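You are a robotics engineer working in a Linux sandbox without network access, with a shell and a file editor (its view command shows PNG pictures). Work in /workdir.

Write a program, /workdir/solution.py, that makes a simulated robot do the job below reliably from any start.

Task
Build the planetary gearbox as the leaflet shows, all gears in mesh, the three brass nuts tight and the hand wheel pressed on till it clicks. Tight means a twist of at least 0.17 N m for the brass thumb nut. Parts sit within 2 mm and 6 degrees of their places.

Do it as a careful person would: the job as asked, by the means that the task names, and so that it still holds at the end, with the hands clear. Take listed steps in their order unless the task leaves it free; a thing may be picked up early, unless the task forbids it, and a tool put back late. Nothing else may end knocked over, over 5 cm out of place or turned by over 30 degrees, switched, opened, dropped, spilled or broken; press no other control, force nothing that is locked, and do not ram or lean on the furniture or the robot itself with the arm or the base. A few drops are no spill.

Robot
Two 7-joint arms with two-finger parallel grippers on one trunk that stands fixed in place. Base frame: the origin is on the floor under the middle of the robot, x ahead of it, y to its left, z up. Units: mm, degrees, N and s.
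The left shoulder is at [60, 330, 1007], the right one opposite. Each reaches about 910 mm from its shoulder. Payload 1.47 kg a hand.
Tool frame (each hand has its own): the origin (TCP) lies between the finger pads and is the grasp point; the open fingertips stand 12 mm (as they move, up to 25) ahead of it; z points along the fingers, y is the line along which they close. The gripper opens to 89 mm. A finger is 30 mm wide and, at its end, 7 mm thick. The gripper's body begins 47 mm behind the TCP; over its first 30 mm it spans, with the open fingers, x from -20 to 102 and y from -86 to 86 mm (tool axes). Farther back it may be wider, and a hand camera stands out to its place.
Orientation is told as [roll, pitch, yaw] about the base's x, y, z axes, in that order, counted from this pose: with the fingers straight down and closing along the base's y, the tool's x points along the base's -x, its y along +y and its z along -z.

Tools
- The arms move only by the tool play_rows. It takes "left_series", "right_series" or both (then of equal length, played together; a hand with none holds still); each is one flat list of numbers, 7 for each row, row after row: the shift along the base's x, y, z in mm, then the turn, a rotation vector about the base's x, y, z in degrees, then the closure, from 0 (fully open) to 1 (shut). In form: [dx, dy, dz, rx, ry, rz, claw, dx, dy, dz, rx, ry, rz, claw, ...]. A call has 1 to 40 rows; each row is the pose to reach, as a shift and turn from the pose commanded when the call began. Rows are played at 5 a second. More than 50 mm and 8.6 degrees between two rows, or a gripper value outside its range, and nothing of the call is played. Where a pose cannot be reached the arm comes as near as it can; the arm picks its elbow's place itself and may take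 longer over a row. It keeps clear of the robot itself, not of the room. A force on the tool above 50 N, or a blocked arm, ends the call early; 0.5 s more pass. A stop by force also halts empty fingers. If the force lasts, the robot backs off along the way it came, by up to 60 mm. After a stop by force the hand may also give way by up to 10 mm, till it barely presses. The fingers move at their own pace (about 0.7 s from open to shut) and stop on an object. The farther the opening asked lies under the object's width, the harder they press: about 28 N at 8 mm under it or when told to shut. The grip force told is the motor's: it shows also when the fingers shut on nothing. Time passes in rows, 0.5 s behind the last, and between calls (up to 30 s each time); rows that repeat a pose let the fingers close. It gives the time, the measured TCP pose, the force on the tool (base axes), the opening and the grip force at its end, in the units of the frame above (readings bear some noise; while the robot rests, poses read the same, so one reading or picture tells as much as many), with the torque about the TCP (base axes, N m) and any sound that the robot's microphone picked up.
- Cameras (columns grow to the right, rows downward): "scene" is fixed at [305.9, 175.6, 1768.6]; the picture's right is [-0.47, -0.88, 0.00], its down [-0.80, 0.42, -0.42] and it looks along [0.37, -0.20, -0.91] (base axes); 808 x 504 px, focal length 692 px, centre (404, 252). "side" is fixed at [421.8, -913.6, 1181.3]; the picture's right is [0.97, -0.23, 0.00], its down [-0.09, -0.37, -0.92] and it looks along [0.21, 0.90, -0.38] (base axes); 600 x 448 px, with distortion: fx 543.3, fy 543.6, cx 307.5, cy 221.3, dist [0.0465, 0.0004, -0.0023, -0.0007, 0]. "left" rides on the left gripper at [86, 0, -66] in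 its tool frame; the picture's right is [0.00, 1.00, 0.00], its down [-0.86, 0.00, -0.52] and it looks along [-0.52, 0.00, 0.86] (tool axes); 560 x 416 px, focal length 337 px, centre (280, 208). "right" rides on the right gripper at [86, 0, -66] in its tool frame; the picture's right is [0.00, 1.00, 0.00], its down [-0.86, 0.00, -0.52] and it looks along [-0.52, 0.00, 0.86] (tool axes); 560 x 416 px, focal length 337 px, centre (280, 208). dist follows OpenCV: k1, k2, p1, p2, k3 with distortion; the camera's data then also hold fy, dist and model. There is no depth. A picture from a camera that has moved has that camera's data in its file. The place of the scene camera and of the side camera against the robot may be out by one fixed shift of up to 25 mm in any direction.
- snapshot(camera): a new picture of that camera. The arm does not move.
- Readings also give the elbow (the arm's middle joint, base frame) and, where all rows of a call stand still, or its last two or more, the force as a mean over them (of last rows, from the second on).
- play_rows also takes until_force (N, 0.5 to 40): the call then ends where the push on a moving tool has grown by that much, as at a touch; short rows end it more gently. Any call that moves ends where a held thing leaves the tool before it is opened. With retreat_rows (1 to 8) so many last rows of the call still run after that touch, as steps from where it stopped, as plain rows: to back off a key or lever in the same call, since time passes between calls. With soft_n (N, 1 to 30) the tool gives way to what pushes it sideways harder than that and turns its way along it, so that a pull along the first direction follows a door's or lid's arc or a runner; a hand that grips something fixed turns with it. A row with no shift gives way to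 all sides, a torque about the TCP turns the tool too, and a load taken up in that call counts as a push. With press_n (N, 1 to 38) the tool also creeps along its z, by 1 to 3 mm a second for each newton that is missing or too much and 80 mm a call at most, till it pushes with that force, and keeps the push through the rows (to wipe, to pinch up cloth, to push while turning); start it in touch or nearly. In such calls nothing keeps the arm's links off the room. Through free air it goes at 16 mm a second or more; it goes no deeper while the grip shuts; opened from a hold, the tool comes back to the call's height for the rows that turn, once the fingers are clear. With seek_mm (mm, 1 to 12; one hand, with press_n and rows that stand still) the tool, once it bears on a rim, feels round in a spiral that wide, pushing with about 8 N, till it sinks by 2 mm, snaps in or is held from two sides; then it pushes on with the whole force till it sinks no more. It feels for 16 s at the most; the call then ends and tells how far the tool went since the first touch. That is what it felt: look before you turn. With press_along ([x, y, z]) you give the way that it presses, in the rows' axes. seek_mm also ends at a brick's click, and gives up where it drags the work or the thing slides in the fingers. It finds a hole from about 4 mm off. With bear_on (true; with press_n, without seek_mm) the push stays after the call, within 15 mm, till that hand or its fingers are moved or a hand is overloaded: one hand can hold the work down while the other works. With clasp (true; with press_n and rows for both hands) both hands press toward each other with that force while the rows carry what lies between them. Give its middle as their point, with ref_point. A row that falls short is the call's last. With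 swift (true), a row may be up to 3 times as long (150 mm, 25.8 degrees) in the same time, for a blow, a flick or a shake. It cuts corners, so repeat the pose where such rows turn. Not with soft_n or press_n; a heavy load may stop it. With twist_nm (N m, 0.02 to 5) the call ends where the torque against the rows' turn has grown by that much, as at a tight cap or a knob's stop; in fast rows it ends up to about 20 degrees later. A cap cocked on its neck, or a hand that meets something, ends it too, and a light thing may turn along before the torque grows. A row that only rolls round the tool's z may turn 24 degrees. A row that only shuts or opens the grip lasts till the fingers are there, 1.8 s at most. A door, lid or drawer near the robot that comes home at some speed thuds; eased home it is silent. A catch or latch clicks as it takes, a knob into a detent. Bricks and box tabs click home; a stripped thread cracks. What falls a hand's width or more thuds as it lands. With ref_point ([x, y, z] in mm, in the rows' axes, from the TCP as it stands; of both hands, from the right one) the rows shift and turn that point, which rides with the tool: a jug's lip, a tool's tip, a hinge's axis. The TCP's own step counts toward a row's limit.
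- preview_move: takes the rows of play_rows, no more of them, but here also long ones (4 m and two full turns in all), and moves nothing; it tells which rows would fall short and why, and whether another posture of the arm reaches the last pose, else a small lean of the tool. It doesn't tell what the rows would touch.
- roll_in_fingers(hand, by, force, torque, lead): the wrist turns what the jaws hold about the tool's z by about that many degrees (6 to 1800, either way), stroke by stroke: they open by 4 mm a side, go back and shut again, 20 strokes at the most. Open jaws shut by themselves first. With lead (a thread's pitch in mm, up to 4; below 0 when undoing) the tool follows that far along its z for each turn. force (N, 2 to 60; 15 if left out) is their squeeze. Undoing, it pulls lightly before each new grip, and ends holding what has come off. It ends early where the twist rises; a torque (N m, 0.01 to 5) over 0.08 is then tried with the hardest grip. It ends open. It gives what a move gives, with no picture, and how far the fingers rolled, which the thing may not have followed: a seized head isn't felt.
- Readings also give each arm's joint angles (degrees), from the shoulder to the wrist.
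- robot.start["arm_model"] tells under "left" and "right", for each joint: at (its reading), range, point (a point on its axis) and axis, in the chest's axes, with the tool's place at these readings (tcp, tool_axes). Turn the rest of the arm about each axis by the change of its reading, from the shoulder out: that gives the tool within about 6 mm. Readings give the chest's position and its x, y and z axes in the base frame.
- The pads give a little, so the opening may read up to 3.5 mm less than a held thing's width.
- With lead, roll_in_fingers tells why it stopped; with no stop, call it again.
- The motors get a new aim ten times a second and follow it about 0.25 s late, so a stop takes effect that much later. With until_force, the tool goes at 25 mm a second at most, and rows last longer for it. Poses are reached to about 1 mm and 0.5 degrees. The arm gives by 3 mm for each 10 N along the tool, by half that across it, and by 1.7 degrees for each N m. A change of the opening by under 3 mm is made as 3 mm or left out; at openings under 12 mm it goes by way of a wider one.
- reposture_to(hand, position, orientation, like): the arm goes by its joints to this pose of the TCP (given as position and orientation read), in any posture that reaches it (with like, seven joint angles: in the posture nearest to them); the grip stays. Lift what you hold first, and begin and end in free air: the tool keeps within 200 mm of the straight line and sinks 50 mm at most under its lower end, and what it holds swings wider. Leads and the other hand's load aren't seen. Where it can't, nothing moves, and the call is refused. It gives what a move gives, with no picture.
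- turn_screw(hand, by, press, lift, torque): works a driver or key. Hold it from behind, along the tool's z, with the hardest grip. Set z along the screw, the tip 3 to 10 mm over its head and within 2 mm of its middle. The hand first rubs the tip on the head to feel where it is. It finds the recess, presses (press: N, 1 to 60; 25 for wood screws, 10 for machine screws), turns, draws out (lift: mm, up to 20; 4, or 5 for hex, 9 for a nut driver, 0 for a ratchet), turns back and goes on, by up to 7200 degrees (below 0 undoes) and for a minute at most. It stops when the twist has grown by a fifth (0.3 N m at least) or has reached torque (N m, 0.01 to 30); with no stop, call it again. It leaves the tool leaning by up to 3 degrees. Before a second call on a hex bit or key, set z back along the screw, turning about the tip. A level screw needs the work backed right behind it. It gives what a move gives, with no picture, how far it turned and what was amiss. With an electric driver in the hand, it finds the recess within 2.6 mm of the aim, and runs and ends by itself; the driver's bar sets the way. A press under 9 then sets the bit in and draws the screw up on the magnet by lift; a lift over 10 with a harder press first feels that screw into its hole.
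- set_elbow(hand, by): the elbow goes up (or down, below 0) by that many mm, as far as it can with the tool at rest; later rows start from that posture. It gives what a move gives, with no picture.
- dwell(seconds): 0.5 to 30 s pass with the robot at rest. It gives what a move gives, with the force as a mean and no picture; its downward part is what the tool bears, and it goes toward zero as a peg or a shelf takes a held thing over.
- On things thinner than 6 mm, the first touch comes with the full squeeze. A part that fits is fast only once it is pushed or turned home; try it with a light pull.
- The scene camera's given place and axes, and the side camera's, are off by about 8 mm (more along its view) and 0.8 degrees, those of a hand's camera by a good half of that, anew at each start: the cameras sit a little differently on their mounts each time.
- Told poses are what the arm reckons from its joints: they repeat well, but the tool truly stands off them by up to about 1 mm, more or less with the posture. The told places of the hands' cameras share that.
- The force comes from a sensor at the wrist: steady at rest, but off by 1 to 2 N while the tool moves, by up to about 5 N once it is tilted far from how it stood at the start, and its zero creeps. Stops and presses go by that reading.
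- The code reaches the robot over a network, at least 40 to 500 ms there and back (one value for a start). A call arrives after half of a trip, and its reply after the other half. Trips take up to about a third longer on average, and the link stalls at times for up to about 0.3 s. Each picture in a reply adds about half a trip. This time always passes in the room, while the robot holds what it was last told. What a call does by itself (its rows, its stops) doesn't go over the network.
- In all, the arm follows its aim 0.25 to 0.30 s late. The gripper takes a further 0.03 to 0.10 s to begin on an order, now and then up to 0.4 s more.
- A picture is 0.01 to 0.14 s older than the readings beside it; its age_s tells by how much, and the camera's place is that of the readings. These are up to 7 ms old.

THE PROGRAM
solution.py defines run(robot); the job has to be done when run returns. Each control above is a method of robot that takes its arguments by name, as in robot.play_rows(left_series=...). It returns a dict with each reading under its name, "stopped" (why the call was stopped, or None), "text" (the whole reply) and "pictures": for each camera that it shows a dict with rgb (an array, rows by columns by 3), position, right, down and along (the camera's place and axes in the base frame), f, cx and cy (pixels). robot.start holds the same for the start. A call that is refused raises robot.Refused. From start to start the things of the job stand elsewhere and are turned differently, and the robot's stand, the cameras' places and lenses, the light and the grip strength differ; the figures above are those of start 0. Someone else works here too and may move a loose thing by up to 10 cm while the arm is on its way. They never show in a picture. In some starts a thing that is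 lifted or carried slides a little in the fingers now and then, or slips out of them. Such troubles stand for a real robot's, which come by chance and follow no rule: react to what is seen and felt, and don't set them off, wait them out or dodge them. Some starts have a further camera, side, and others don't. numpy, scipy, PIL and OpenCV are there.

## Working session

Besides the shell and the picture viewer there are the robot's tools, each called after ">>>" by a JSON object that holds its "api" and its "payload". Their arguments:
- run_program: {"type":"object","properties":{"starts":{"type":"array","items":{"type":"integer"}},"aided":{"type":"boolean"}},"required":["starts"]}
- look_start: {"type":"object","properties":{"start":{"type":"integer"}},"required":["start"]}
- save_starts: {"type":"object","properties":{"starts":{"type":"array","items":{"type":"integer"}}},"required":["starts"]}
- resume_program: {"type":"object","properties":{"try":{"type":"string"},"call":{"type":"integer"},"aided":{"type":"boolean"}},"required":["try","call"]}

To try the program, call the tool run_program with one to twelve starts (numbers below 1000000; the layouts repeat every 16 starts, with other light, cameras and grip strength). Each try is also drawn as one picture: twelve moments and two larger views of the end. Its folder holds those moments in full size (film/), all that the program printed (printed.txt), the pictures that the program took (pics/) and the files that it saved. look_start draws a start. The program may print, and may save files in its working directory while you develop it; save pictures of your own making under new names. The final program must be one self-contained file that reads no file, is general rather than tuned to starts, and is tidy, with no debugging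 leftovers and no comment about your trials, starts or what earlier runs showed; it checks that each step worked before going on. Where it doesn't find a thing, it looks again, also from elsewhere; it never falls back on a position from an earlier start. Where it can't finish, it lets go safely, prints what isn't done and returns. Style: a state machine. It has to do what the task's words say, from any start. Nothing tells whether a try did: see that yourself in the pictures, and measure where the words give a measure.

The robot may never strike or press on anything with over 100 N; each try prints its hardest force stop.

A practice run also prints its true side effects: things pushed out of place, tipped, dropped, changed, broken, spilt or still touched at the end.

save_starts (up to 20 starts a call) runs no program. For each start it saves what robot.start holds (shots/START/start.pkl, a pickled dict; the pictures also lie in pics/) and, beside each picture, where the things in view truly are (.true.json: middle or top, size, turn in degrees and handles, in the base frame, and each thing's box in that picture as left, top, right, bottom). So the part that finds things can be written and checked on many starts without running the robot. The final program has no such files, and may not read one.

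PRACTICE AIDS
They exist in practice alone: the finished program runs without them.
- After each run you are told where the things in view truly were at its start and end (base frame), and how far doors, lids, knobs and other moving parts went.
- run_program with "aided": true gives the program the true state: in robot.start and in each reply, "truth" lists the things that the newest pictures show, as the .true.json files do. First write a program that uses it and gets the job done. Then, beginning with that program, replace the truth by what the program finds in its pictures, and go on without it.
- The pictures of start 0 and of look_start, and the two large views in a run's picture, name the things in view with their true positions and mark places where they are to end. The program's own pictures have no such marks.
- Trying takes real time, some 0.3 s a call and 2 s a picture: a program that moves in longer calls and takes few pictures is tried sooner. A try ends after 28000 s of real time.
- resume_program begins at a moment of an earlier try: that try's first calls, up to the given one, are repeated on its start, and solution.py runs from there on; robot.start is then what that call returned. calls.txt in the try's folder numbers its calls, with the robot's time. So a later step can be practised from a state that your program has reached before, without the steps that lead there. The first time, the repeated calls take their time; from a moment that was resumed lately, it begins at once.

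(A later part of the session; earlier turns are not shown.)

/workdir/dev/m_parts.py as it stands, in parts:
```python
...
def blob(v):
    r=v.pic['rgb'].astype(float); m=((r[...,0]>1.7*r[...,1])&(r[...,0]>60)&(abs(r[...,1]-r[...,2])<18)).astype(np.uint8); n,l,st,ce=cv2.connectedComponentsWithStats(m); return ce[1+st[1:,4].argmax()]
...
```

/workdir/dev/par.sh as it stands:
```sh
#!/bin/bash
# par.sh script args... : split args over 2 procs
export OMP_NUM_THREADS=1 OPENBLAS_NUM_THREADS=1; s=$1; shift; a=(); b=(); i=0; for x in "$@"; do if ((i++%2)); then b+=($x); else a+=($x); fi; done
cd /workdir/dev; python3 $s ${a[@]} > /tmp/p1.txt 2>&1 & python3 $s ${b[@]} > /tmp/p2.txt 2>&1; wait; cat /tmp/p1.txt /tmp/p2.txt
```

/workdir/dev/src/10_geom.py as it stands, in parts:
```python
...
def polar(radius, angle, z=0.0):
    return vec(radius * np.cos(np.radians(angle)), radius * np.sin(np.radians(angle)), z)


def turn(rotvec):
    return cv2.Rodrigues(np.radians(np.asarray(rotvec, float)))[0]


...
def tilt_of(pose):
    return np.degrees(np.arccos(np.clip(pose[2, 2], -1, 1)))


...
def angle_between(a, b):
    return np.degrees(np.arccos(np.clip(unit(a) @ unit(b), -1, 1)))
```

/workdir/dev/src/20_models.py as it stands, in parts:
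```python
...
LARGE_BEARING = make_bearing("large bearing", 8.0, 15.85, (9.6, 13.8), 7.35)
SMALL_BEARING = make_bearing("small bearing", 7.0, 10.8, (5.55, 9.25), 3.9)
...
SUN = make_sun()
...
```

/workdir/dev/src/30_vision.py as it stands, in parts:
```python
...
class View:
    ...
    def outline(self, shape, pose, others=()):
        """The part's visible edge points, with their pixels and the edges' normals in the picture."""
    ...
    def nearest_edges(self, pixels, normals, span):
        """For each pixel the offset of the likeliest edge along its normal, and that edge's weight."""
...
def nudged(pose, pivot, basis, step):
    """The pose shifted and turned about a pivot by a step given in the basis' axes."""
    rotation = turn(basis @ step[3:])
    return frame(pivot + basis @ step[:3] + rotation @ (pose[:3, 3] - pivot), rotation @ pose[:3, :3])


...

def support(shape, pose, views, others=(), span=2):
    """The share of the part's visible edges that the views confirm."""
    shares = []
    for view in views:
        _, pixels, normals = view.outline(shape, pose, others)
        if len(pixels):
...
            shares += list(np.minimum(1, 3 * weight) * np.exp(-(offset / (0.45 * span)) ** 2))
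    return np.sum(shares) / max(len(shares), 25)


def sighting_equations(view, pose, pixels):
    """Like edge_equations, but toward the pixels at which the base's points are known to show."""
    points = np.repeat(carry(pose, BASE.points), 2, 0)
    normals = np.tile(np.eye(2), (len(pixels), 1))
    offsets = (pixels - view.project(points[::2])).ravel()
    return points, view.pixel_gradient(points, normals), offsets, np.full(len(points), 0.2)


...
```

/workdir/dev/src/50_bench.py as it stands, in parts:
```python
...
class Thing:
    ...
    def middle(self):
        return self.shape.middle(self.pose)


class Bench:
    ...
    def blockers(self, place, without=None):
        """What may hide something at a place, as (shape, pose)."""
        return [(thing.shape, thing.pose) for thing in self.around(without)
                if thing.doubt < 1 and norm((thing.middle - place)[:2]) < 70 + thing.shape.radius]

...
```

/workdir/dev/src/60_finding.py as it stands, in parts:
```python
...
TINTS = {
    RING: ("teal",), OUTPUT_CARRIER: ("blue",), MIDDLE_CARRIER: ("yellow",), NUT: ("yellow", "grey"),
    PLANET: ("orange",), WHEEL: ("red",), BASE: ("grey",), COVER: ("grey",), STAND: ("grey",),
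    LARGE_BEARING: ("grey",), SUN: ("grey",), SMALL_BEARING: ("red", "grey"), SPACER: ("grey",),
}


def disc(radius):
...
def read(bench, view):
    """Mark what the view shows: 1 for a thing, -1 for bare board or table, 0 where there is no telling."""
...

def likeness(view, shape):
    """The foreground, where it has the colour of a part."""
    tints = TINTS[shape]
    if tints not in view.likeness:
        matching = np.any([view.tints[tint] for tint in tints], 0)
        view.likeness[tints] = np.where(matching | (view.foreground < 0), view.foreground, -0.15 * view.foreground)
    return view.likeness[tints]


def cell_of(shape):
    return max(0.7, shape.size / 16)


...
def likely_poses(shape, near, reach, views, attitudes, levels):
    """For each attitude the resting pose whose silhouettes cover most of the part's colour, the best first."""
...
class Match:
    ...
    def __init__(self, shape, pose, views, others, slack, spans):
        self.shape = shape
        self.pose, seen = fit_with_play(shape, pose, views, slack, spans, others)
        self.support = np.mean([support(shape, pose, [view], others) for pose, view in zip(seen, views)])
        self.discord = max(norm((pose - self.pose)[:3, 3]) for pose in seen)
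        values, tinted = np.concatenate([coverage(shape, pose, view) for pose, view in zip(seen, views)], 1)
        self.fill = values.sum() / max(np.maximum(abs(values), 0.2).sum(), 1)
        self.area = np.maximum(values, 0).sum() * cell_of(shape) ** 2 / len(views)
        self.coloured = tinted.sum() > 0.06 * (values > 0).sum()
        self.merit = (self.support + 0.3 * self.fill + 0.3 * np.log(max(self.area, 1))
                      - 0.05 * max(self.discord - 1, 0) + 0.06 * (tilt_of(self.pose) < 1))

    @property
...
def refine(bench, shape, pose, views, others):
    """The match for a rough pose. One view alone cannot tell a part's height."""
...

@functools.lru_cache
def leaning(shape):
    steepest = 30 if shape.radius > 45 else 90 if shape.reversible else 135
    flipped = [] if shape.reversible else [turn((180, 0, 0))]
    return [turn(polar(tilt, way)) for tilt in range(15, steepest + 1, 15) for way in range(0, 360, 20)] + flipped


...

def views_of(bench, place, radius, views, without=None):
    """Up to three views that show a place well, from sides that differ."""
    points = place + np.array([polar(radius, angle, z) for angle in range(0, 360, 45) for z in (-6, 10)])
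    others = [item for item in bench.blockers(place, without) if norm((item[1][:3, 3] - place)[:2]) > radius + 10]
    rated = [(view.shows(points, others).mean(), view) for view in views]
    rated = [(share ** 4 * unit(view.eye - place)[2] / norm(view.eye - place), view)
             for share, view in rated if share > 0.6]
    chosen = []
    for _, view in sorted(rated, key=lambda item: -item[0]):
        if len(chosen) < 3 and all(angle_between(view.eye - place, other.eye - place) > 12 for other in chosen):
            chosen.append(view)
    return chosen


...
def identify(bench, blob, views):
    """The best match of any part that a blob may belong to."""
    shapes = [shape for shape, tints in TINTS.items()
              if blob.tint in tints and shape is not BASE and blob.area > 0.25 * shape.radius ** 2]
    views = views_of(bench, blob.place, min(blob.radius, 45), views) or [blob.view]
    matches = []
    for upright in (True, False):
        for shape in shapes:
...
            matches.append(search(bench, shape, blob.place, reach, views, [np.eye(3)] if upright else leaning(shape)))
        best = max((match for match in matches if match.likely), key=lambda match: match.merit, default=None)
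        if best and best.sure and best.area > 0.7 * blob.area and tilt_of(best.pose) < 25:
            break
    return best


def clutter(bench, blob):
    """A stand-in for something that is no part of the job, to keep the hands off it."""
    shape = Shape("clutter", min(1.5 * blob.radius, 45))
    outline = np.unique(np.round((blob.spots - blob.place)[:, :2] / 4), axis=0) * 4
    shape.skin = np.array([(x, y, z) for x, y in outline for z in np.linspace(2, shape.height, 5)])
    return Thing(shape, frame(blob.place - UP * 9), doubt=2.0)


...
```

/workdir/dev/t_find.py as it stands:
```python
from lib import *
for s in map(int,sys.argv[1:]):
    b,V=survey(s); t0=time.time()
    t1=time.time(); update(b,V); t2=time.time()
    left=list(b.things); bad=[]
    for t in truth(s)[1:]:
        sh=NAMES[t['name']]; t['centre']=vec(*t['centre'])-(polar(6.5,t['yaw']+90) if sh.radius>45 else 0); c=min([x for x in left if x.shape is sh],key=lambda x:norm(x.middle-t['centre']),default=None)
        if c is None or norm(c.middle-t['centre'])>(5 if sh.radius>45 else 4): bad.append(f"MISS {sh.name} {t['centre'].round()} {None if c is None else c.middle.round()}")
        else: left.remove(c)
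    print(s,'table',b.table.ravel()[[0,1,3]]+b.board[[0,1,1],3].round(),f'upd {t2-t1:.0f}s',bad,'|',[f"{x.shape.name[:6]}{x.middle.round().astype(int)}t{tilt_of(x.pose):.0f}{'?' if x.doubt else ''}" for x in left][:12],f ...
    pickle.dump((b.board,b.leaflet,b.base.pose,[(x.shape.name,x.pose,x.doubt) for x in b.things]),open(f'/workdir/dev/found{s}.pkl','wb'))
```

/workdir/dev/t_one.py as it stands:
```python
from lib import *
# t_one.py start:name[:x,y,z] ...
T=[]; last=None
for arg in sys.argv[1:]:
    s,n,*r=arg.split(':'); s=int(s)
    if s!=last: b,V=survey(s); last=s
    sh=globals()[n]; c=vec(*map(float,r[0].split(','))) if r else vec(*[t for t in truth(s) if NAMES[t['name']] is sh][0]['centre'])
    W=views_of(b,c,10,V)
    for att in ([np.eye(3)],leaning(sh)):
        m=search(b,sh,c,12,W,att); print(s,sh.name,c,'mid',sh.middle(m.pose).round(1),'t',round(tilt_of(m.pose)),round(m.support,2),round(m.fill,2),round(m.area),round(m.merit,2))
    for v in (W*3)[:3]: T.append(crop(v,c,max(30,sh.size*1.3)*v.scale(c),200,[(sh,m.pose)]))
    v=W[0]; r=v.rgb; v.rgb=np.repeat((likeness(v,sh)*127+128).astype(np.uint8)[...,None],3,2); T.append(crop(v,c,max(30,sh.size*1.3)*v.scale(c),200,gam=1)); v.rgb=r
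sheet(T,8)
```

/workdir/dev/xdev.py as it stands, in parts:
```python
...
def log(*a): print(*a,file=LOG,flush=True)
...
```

```bash
cd /workdir/dev; sed -i 's/SMALL_BEARING: ("red", "grey")/SMALL_BEARING: ("grey", "red")/' src/60_finding.py; ./par.sh t_find.py 9 14 15 0 1 2 4 5 6 7 3
```

```text
9 table [ 510. -438.  530.] upd 22s [] | ['hand w[ 674 -131  764]t0?', 'hand w[673 -69 764]t0', 'nut[618 -54 762]t0', 'nut[ 649 -331  748]t0', 'nut[ 536 -138  763]t2']
15 table [ 511. -654.  314.] upd 21s [] | ['hand w[ 656 -528  749]t0', 'nut[ 620 -436  760]t0', 'nut[ 539 -458  748]t10', 'stand[ 789 -304  763]t0', 'nut[515  27 744]t6']
1 table [ 511. -605.  363.] upd 21s ['MISS cover [ 804. -474.  757.] [ 802. -472.  745.]'] | ['hand w[ 684 -498  749]t0', 'nut[ 555 -158  761]t0', 'nut[ 596 -429  761]t0', 'nut[ 572 -371  761]t0', 'cover[ 802 -472  745]t170']
4 table [ 509. -655.  313.] upd 21s [] | ['hand w[ 702 -538  750]t0', 'nut[ 698 -340  761]t0', 'nut[ 569 -360  761]t0', 'nut[ 537 -409  747]t0', 'stand[ 787 -305  764]t0', 'input [921  29 759]t72']
6 table [ 510. -656.  312.] upd 30s ['MISS output carrier [ 818. -287.  771.] [ 818. -289.  767.]'] | ['output[ 818 -289  767]t37', 'hand w[ 605 -480  763]t0', 'nut[ 721 -542  747]t0', 'nut[ 541 -135  749]t43', 'nut[ 623 -162  761]t0', 'stand[ 788 -306  764]t0']
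3 table [ 510. -605.  363.] upd 24s ['MISS output carrier [ 806. -285.  771.] [ 809. -289.  778.]'] | ['output[ 809 -289  778]t142', 'hand w[ 639 -451  752]t11', 'nut[ 640 -387  761]t0', 'nut[807 -89 761]t0', 'nut[ 525 -109  747]t0', 'stand[ 788 -255  764]t0', 'input [ 811 -275  769]t89']
14 table [ 508. -551.  417.] upd 35s [] | ['nut[ 723 -283  761]t0', 'nut[ 592 -330  761]t0', 'nut[525 -51 747]t0', 'hand w[ 528 -230  757]t46', 'spacer[520  98 746]t29']
0 table [ 512. -555.  413.] upd 28s [] | ['hand w[ 602 -427  750]t0', 'nut[ 831 -112  761]t0', 'nut[ 531 -107  747]t0', 'nut[ 542 -244  751]t43', 'stand[ 789 -205  764]t0']
2 table [ 510. -453.  515.] upd 43s ['MISS large bearing [542. 176. 753.] None', 'MISS ring [776. 167. 763.] [725. 165. 763.]'] | ['ring[725 165 763]t0', 'hand w[ 634 -288  765]t2', 'nut[532  93 747]t0', 'nut[535  38 752]t87', 'nut[ 535 -136  752]t90', 'stand[ 787 -104  764]t0', 'small [539 177 750]t30']
5 table [ 510. -505.  463.] upd 27s ['MISS large bearing [545. 138. 754.] None'] | ['hand w[ 655 -303  763]t0', 'nut[532  73 747]t0', 'nut[529   6 747]t0', 'stand[ 787 -156  764]t0', 'small [541 139 753]t62', 'nut[ 518 -247  747]t0']
7 table [ 510. -553.  415.] upd 25s [] | ['hand w[ 606 -360  764]t0', 'nut[ 603 -210  761]t0', 'nut[ 615 -257  761]t0', 'nut[ 533 -362  747]t0', 'stand[ 787 -205  764]t0', 'clutte[793  92 764]t0?']
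```

```bash
cd /workdir/dev; python3 t_one.py 1:COVER:804,-474,757 3:OUTPUT_CARRIER 2:LARGE_BEARING 5:LARGE_BEARING 14:SMALL_BEARING 15:NUT:515,27,747 15:NUT:539,-458,748 14:WHEEL:528,-230,757
```

```text
1 cover [ 804. -474.  757.] mid [ 802.6 -474.6  749.5] t 3 0.45 0.73 3175 3.09
1 cover [ 804. -474.  757.] mid [ 802.2 -472.3  745.2] t 170 0.74 0.85 3257 3.43
3 output carrier [ 806. -285.  771.] mid [ 805.1 -283.3  771. ] t 0 0.22 0.56 1658 2.68
3 output carrier [ 806. -285.  771.] mid [ 808.9 -289.2  778.1] t 141 0.57 0.87 1586 3.04
2 large bearing [542. 176. 753.] mid [540.8 177.5 745.1] t 5 0.39 -0.0 224 2.02
2 large bearing [542. 176. 753.] mid [540.  176.7 753.4] t 63 0.46 0.6 248 2.29
5 large bearing [545. 138. 754.] mid [542.6 139.4 743.9] t 5 0.41 -0.27 176 1.88
5 large bearing [545. 138. 754.] mid [543.1 136.2 756.6] t 63 0.45 0.36 198 2.14
14 small bearing [522.  98. 743.] mid [522.4  98.1 743.2] t 0 0.69 0.48 227 2.52
14 small bearing [522.  98. 743.] mid [523.3  98.2 747.7] t 36 0.55 0.74 216 2.38
15 nut [515.  27. 747.] mid [514.9  26.9 743.9] t 6 0.71 0.85 260 2.63
15 nut [515.  27. 747.] mid [515.   26.9 748.2] t 179 0.78 0.87 258 2.71
15 nut [ 539. -458.  748.] mid [ 539.2 -458.5  748.3] t 10 0.59 0.98 434 2.7
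15 nut [ 539. -458.  748.] mid [ 540.2 -458.7  748.2] t 34 0.79 0.95 430 2.89
14 hand wheel [ 528. -230.  757.] mid [ 520.8 -231.7  749.4] t 0 0.26 0.79 876 2.59
14 hand wheel [ 528. -230.  757.] mid [ 528.4 -229.5  756.6] t 46 0.6 0.96 911 2.93
```

View /tmp/a.png

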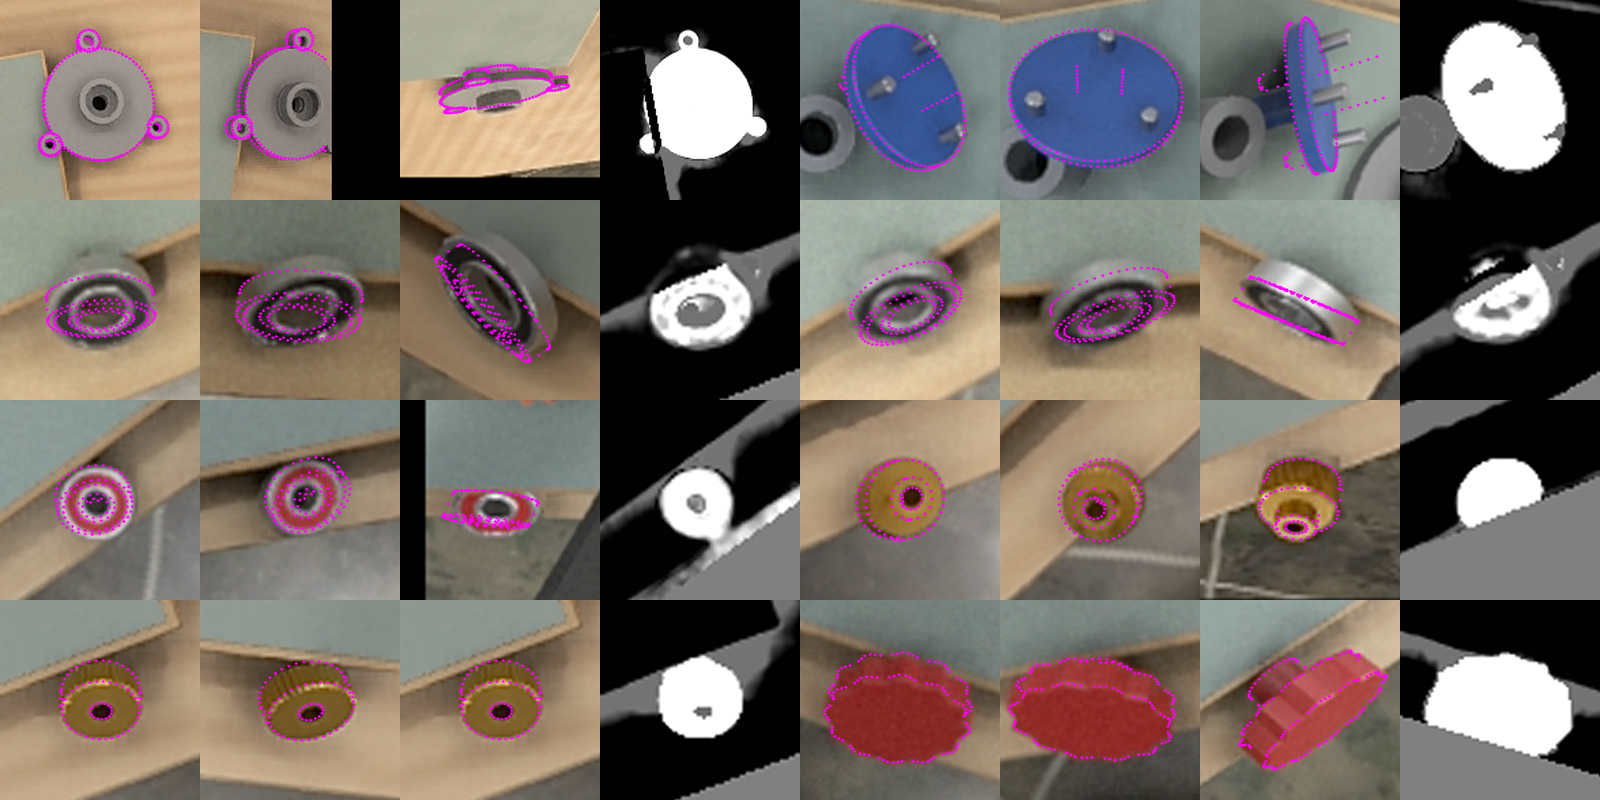

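```bash
cd /workdir/dev; python3 - <<'E'
p='/workdir/dev/src/30_vision.py'; s=open(p).read()
a=s.index('def support('); b=s.index('def sighting_equations')
s=s[:a]+'''def confirmed(view, shape, pose, others=(), span=2):
    """For each visible edge point of the part, how well the view confirms it, from 0 to 1."""
    _, pixels, normals = view.outline(shape, pose, others)
    if not len(pixels):
        return np.zeros(0)
    offset, weight = view.nearest_edges(pixels, normals, span)
    return np.minimum(1, 3 * weight) * np.exp(-(offset / (0.45 * span)) ** 2)


def support(shape, pose, views, others=(), span=2):
    """The share of the part's visible edges that the views confirm."""
    shares = np.concatenate([confirmed(view, shape, pose, others, span) for view in views])
    return shares.sum() / max(len(shares), 25)


'''+s[b:]
open(p,'w').write(s)
p='/workdir/dev/src/60_finding.py'; s=open(p).read()
s=s.replace('''        self.support = np.mean([support(shape, pose, [view], others) for pose, view in zip(seen, views)])
''','''        shares = np.concatenate([confirmed(view, shape, pose, others) for pose, view in zip(seen, views)])
        self.support = shares.sum() / max(len(shares), 25)
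        evidence = max((shares - 0.25).sum() / len(views), 1)
''')
s=s.replace('''        self.merit = (self.support + 0.3 * self.fill + 0.3 * np.log(max(self.area, 1))
                      - 0.05 * max(self.discord - 1, 0) + 0.06 * (tilt_of(self.pose) < 1))
''','''        self.standing = tilt_of(self.pose) < 0.1
        self.merit = (0.6 * self.support + 0.25 * np.log(evidence) + 0.15 * self.fill + 0.2 * np.log(max(self.area, 1))
                      - 0.05 * max(self.discord - 1, 0) + 0.05 * self.standing)
''')
a=s.index('@functools.lru_cache\ndef leaning'); b=s.index('def views_of')
s=s[:a]+'''def flat_attitudes(shape):
    return [np.eye(3)] + ([] if shape.reversible else [turn((180, 0, 0))])


def leaning_attitudes(shape):
    tilts = (8, 16, 26) if shape.radius > 45 else range(15, 91 if shape.reversible else 151, 15)
    return [turn(polar(tilt, way)) for tilt in tilts for way in range(0, 360, 20)]


def search(bench, shape, near, reach, views, attitudes, without=None):
    """The best match of a part lying near a place in one of the attitudes."""
    poses = []
    for pose in likely_poses(shape, near, reach, views, attitudes, bench.levels):
        apart = all(angle_between(pose[:3, 2], other[:3, 2]) > 300 / shape.size for other in poses)
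        if len(poses) < 5 and apart:
            poses.append(pose)
    others = bench.blockers(near, without)
    return max((refine(bench, shape, pose, views, others) for pose in poses), key=lambda match: match.merit)


def polish(bench, match, views, without=None):
    """Shake a match out of the false fits that look-alike edges offer."""
    shape, random = match.shape, np.random.default_rng(0)
    others = bench.blockers(shape.middle(match.pose), without)
    since_better = 0
    while since_better < 8 and match.support < 0.8:
        step = random.normal(size=6) * np.repeat((1.6, 130 / shape.size), 3)
        other = refine(bench, shape, nudged(match.pose, shape.middle(match.pose), np.eye(3), step), views, others)
        since_better = 0 if other.merit > match.merit + 0.015 else since_better + 1
        match = max(match, other, key=lambda match: match.merit)
    return match


'''+s[b:]
a=s.index('    matches = []\n    for upright'); b=s.index('def clutter')
s=s[:a]+'''    matches = []
    for attitudes in (flat_attitudes, leaning_attitudes):
        for shape in shapes:
            reach = min(abs(blob.radius - shape.radius), 30) + shape.height / 3 + 9
            matches.append(search(bench, shape, blob.place, reach, views, attitudes(shape)))
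        matches.sort(key=lambda match: -match.merit - match.coloured)
        if matches[0].sure and matches[0].standing and matches[0].area > 0.7 * blob.area:
            return matches[0]
    matches = [polish(bench, match, views) for match in matches[:3] if match.merit > matches[0].merit - 0.4]
    return max((match for match in matches if match.likely), key=lambda match: match.merit, default=None)


'''+s[b:]
s=s.replace("blob.area > 0.25 * shape.radius ** 2]","blob.area > 0.3 * shape.radius ** 2]\n    if not shapes:\n        return None")
open(p,'w').write(s)
p='/workdir/dev/t_one.py'; s=open(p).read()
s=s.replace("for att in ([np.eye(3)],leaning(sh)):","for att in (flat_attitudes(sh),leaning_attitudes(sh),None):").replace("m=search(b,sh,c,12,W,att);","m=search(b,sh,c,12,W,att) if att else polish(b,m,W);")
open(p,'w').write(s)
E
time python3 t_one.py 1:COVER:804,-474,757 3:OUTPUT_CARRIER 2:LARGE_BEARING 5:LARGE_BEARING 15:NUT:515,27,747 15:NUT:539,-458,748 | cut -d' ' -f1,2,6-
```

```text
1 cover  757.] mid [ 802.2 -472.3  745.2] t 170 0.75 0.85 3257 3.35
1 cover  757.] mid [ 802.2 -473.8  753.9] t 10 0.75 0.84 3136 3.45
1 cover  757.] mid [ 802.2 -473.8  753.9] t 10 0.76 0.84 3136 3.46
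3 output -285.  771.] mid [ 805.1 -283.3  771. ] t 0 0.23 0.56 1658 1.75
3 output -285.  771.] mid [ 805.3 -284.2  770.3] t 38 0.7 0.96 1711 3.13
3 output -285.  771.] mid [ 805.3 -284.2  770.3] t 38 0.7 0.96 1711 3.13
2 large 753.] mid [540.8 177.5 745.1] t 5 0.39 -0.0 224 2.13
2 large 753.] mid [540.  176.7 753.4] t 63 0.46 0.6 248 2.36
2 large 753.] mid [542.6 176.7 753.2] t 41 0.68 0.25 273 2.63
5 large 754.] mid [542.6 139.4 743.9] t 5 0.41 -0.27 176 2.08
5 large 754.] mid [543.9 141.2 756.8] t 58 0.46 0.26 197 2.3
5 large 754.] mid [544.6 140.5 759. ] t 58 0.47 0.22 195 2.31
15 nut 747.] mid [515.   26.9 748.2] t 179 0.78 0.87 258 2.7
15 nut 747.] mid [515.2  27.  748.2] t 171 0.66 0.87 253 2.56
15 nut 747.] mid [515.1  26.9 748.2] t 179 0.79 0.87 257 2.71
15 nut  748.] mid [ 539.5 -458.8  751.5] t 169 0.57 0.98 420 2.57
15 nut  748.] mid [ 540.2 -458.7  748.2] t 34 0.79 0.95 430 2.77
15 nut  748.] mid [ 540.2 -458.7  748.4] t 40 0.84 0.96 420 2.83
real	0m17.719s
user	0m17.565s
sys	0m0.418s
```

```bash
cd /workdir/dev; python3 - <<'E'
p='/workdir/dev/src/60_finding.py'; s=open(p).read()
a=s.index('def likeness'); b=s.index('def cell_of')
s=s[:a]+'''def likeness(view, shape):
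    """The foreground, where it has the colour of a part. Bright steel mirrors the ground, so that counts less."""
    key = TINTS[shape], shape in SHINY
    if key not in view.likeness:
        matching = np.any([view.tints[tint] for tint in TINTS[shape]], 0)
        values = np.where(matching | (view.foreground < 0), view.foreground, -0.15 * view.foreground)
        view.likeness[key] = np.maximum(values, -0.4 if shape in SHINY else -1)
    return view.likeness[key]


'''+s[b:]
s=s.replace('''SPACER: ("grey",),
}
''','''SPACER: ("grey",),
}
SHINY = (LARGE_BEARING, SMALL_BEARING, SUN)
''')
s=s.replace("while since_better < 8 and match.support < 0.8:","while since_better < (8 if match.sure else 20) and match.support < 0.8:")
open(p,'w').write(s)
p='/workdir/dev/t_find.py'; s=open(p).read()
s=s.replace("(5 if sh.radius>45 else 4)","(6 if sh.radius>28 else 3)")
open(p,'w').write(s)
E
./par.sh t_find.py 5 2 1 3 14 15 9 4 6 7 0 8 10 11 12 13 | sed 's/table \[[^]]*\]//'
```

```text
5  upd 64s [] | ['hand w[ 655 -303  763]t0', 'nut[532  73 747]t0', 'nut[529   6 747]t0', 'stand[ 786 -156  764]t0', 'nut[ 518 -248  748]t177']
1  upd 43s [] | ['hand w[ 684 -498  749]t0', 'nut[ 555 -158  761]t0', 'nut[ 596 -429  761]t0', 'nut[ 572 -371  761]t0', 'large [ 908 -299  767]t86']
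14  upd 68s [] | ['nut[ 723 -283  761]t0', 'nut[ 592 -330  761]t0', 'nut[525 -51 747]t0', 'hand w[ 529 -230  757]t45']
9  upd 46s ['MISS small bearing [530. -37. 751.] [529. -35. 753.]'] | ['hand w[ 674 -131  764]t0?', 'hand w[673 -69 764]t0', 'nut[618 -54 762]t0', 'nut[ 649 -331  748]t0', 'nut[ 536 -138  763]t1', 'small [529 -35 753]t89']
6  upd 52s [] | ['hand w[ 605 -480  763]t0', 'nut[ 721 -542  747]t0', 'nut[ 541 -135  749]t43', 'nut[ 623 -162  761]t0', 'stand[ 788 -306  764]t0', 'large [ 923 -360  772]t83']
0  upd 51s [] | ['hand w[ 602 -427  750]t0', 'nut[ 831 -112  761]t0', 'nut[ 531 -107  747]t0', 'nut[ 542 -244  751]t43', 'stand[ 789 -205  764]t0']
10  upd 47s ['MISS small bearing [539. -21. 743.] [540. -22. 748.]'] | ['hand w[ 595 -107  763]t0', 'nut[ 768 -319  747]t0', 'nut[ 577 -262  761]t0', 'nut[ 632 -324  749]t16', 'small [540 -22 748]t41', 'stand[ 789 -106  764]t0']
12  upd 56s [] | ['hand w[ 687 -312  764]t0', 'nut[ 553 -367  761]t0', 'nut[529 -80 747]t0', 'nut[ 636 -416  747]t0']
2  upd 248s ['MISS ring [776. 167. 763.] [725. 165. 763.]'] | ['ring[725 165 763]t0', 'hand w[ 634 -288  765]t2', 'nut[532  93 747]t0', 'nut[535  38 752]t87', 'nut[ 535 -136  752]t90', 'stand[ 787 -104  764]t0']
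3  upd 33s [] | ['hand w[ 639 -451  752]t11', 'nut[ 640 -387  761]t0', 'nut[807 -89 761]t0', 'nut[ 525 -109  747]t0', 'stand[ 788 -255  764]t0', 'large [ 926 -325  778]t80']
15  upd 38s [] | ['hand w[ 656 -528  749]t0', 'nut[ 620 -436  760]t0', 'nut[ 540 -459  748]t40', 'stand[ 789 -304  763]t0', 'nut[515  27 748]t179']
4  upd 29s [] | ['hand w[ 702 -538  750]t0', 'nut[ 698 -340  761]t0', 'nut[ 569 -360  761]t0', 'nut[ 537 -409  747]t0', 'stand[ 787 -305  764]t0', 'large [925  43 760]t82']
7  upd 61s [] | ['hand w[ 606 -360  764]t0', 'nut[ 603 -210  761]t0', 'nut[ 615 -257  761]t0', 'nut[ 533 -362  747]t0', 'stand[ 787 -205  764]t0', 'clutte[793  92 764]t0?']
8  upd 55s [] | ['hand w[ 643 -404  752]t9', 'nut[ 561 -246  761]t0', 'nut[ 593 -329  761]t0', 'nut[ 832 -271  761]t0', 'stand[ 788 -206  764]t0']
11  upd 39s [] | ['hand w[ 537 -243  752]t21', 'nut[ 685 -158  760]t0', 'nut[ 667 -403  748]t3', 'nut[ 581 -368  760]t0', 'stand[ 788 -205  763]t0']
13  upd 36s [] | ['hand w[ 647 -203  764]t0', 'nut[624 -71 761]t0', 'nut[571 -44 761]t0', 'nut[ 628 -303  747]t0']
```

```bash
cd /workdir; wc -l dev/src/*; ls dev runs | head -100
```

```text
  105 dev/src/10_geom.py
  303 dev/src/20_models.py
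  201 dev/src/30_vision.py
  161 dev/src/40_arm.py
  170 dev/src/50_bench.py
  126 dev/src/55_grasp.py
  425 dev/src/60_finding.py
  133 dev/src/70_setup.py
 1624 total
dev:
exp1.py
exp2.py
exp3.py
exp4.py
exp5.py
fit0.py
found0.pkl
found1.pkl
found10.pkl
found11.pkl
found12.pkl
found13.pkl
found14.pkl
found15.pkl
found2.pkl
found3.pkl
found4.pkl
found5.pkl
found6.pkl
found7.pkl
found8.pkl
found9.pkl
lib.py
m0left.pkl
m0right.pkl
m_base.py
m_base2.py
m_board.py
m_defs.py
m_grip.py
m_p2.py
m_parts.py
mk.sh
mkstate.py
mont.py
par.sh
pk.py
pm.py
src
state0.py
t_cal.py
t_find.py
t_one.py
t_reach.py
x0.py
x1.py
x2.py
xdev.py

runs:
002_start0
003_start0
004_start0
005_start0
006_start0
007_start0
008_start16
008_start17
008_start18
008_start19
008_start20
008_start21
008_start22
008_start23
009_start0
010_start0
011_start0
012_start0
013_start0
013_start1
013_start2
013_start3
013_start4
013_start5
013_start6
013_start7
014_start1
014_start10
014_start11
014_start12
014_start13
014_start14
014_start15
014_start2
014_start5
014_start6
014_start8
014_start9
015_start8
```

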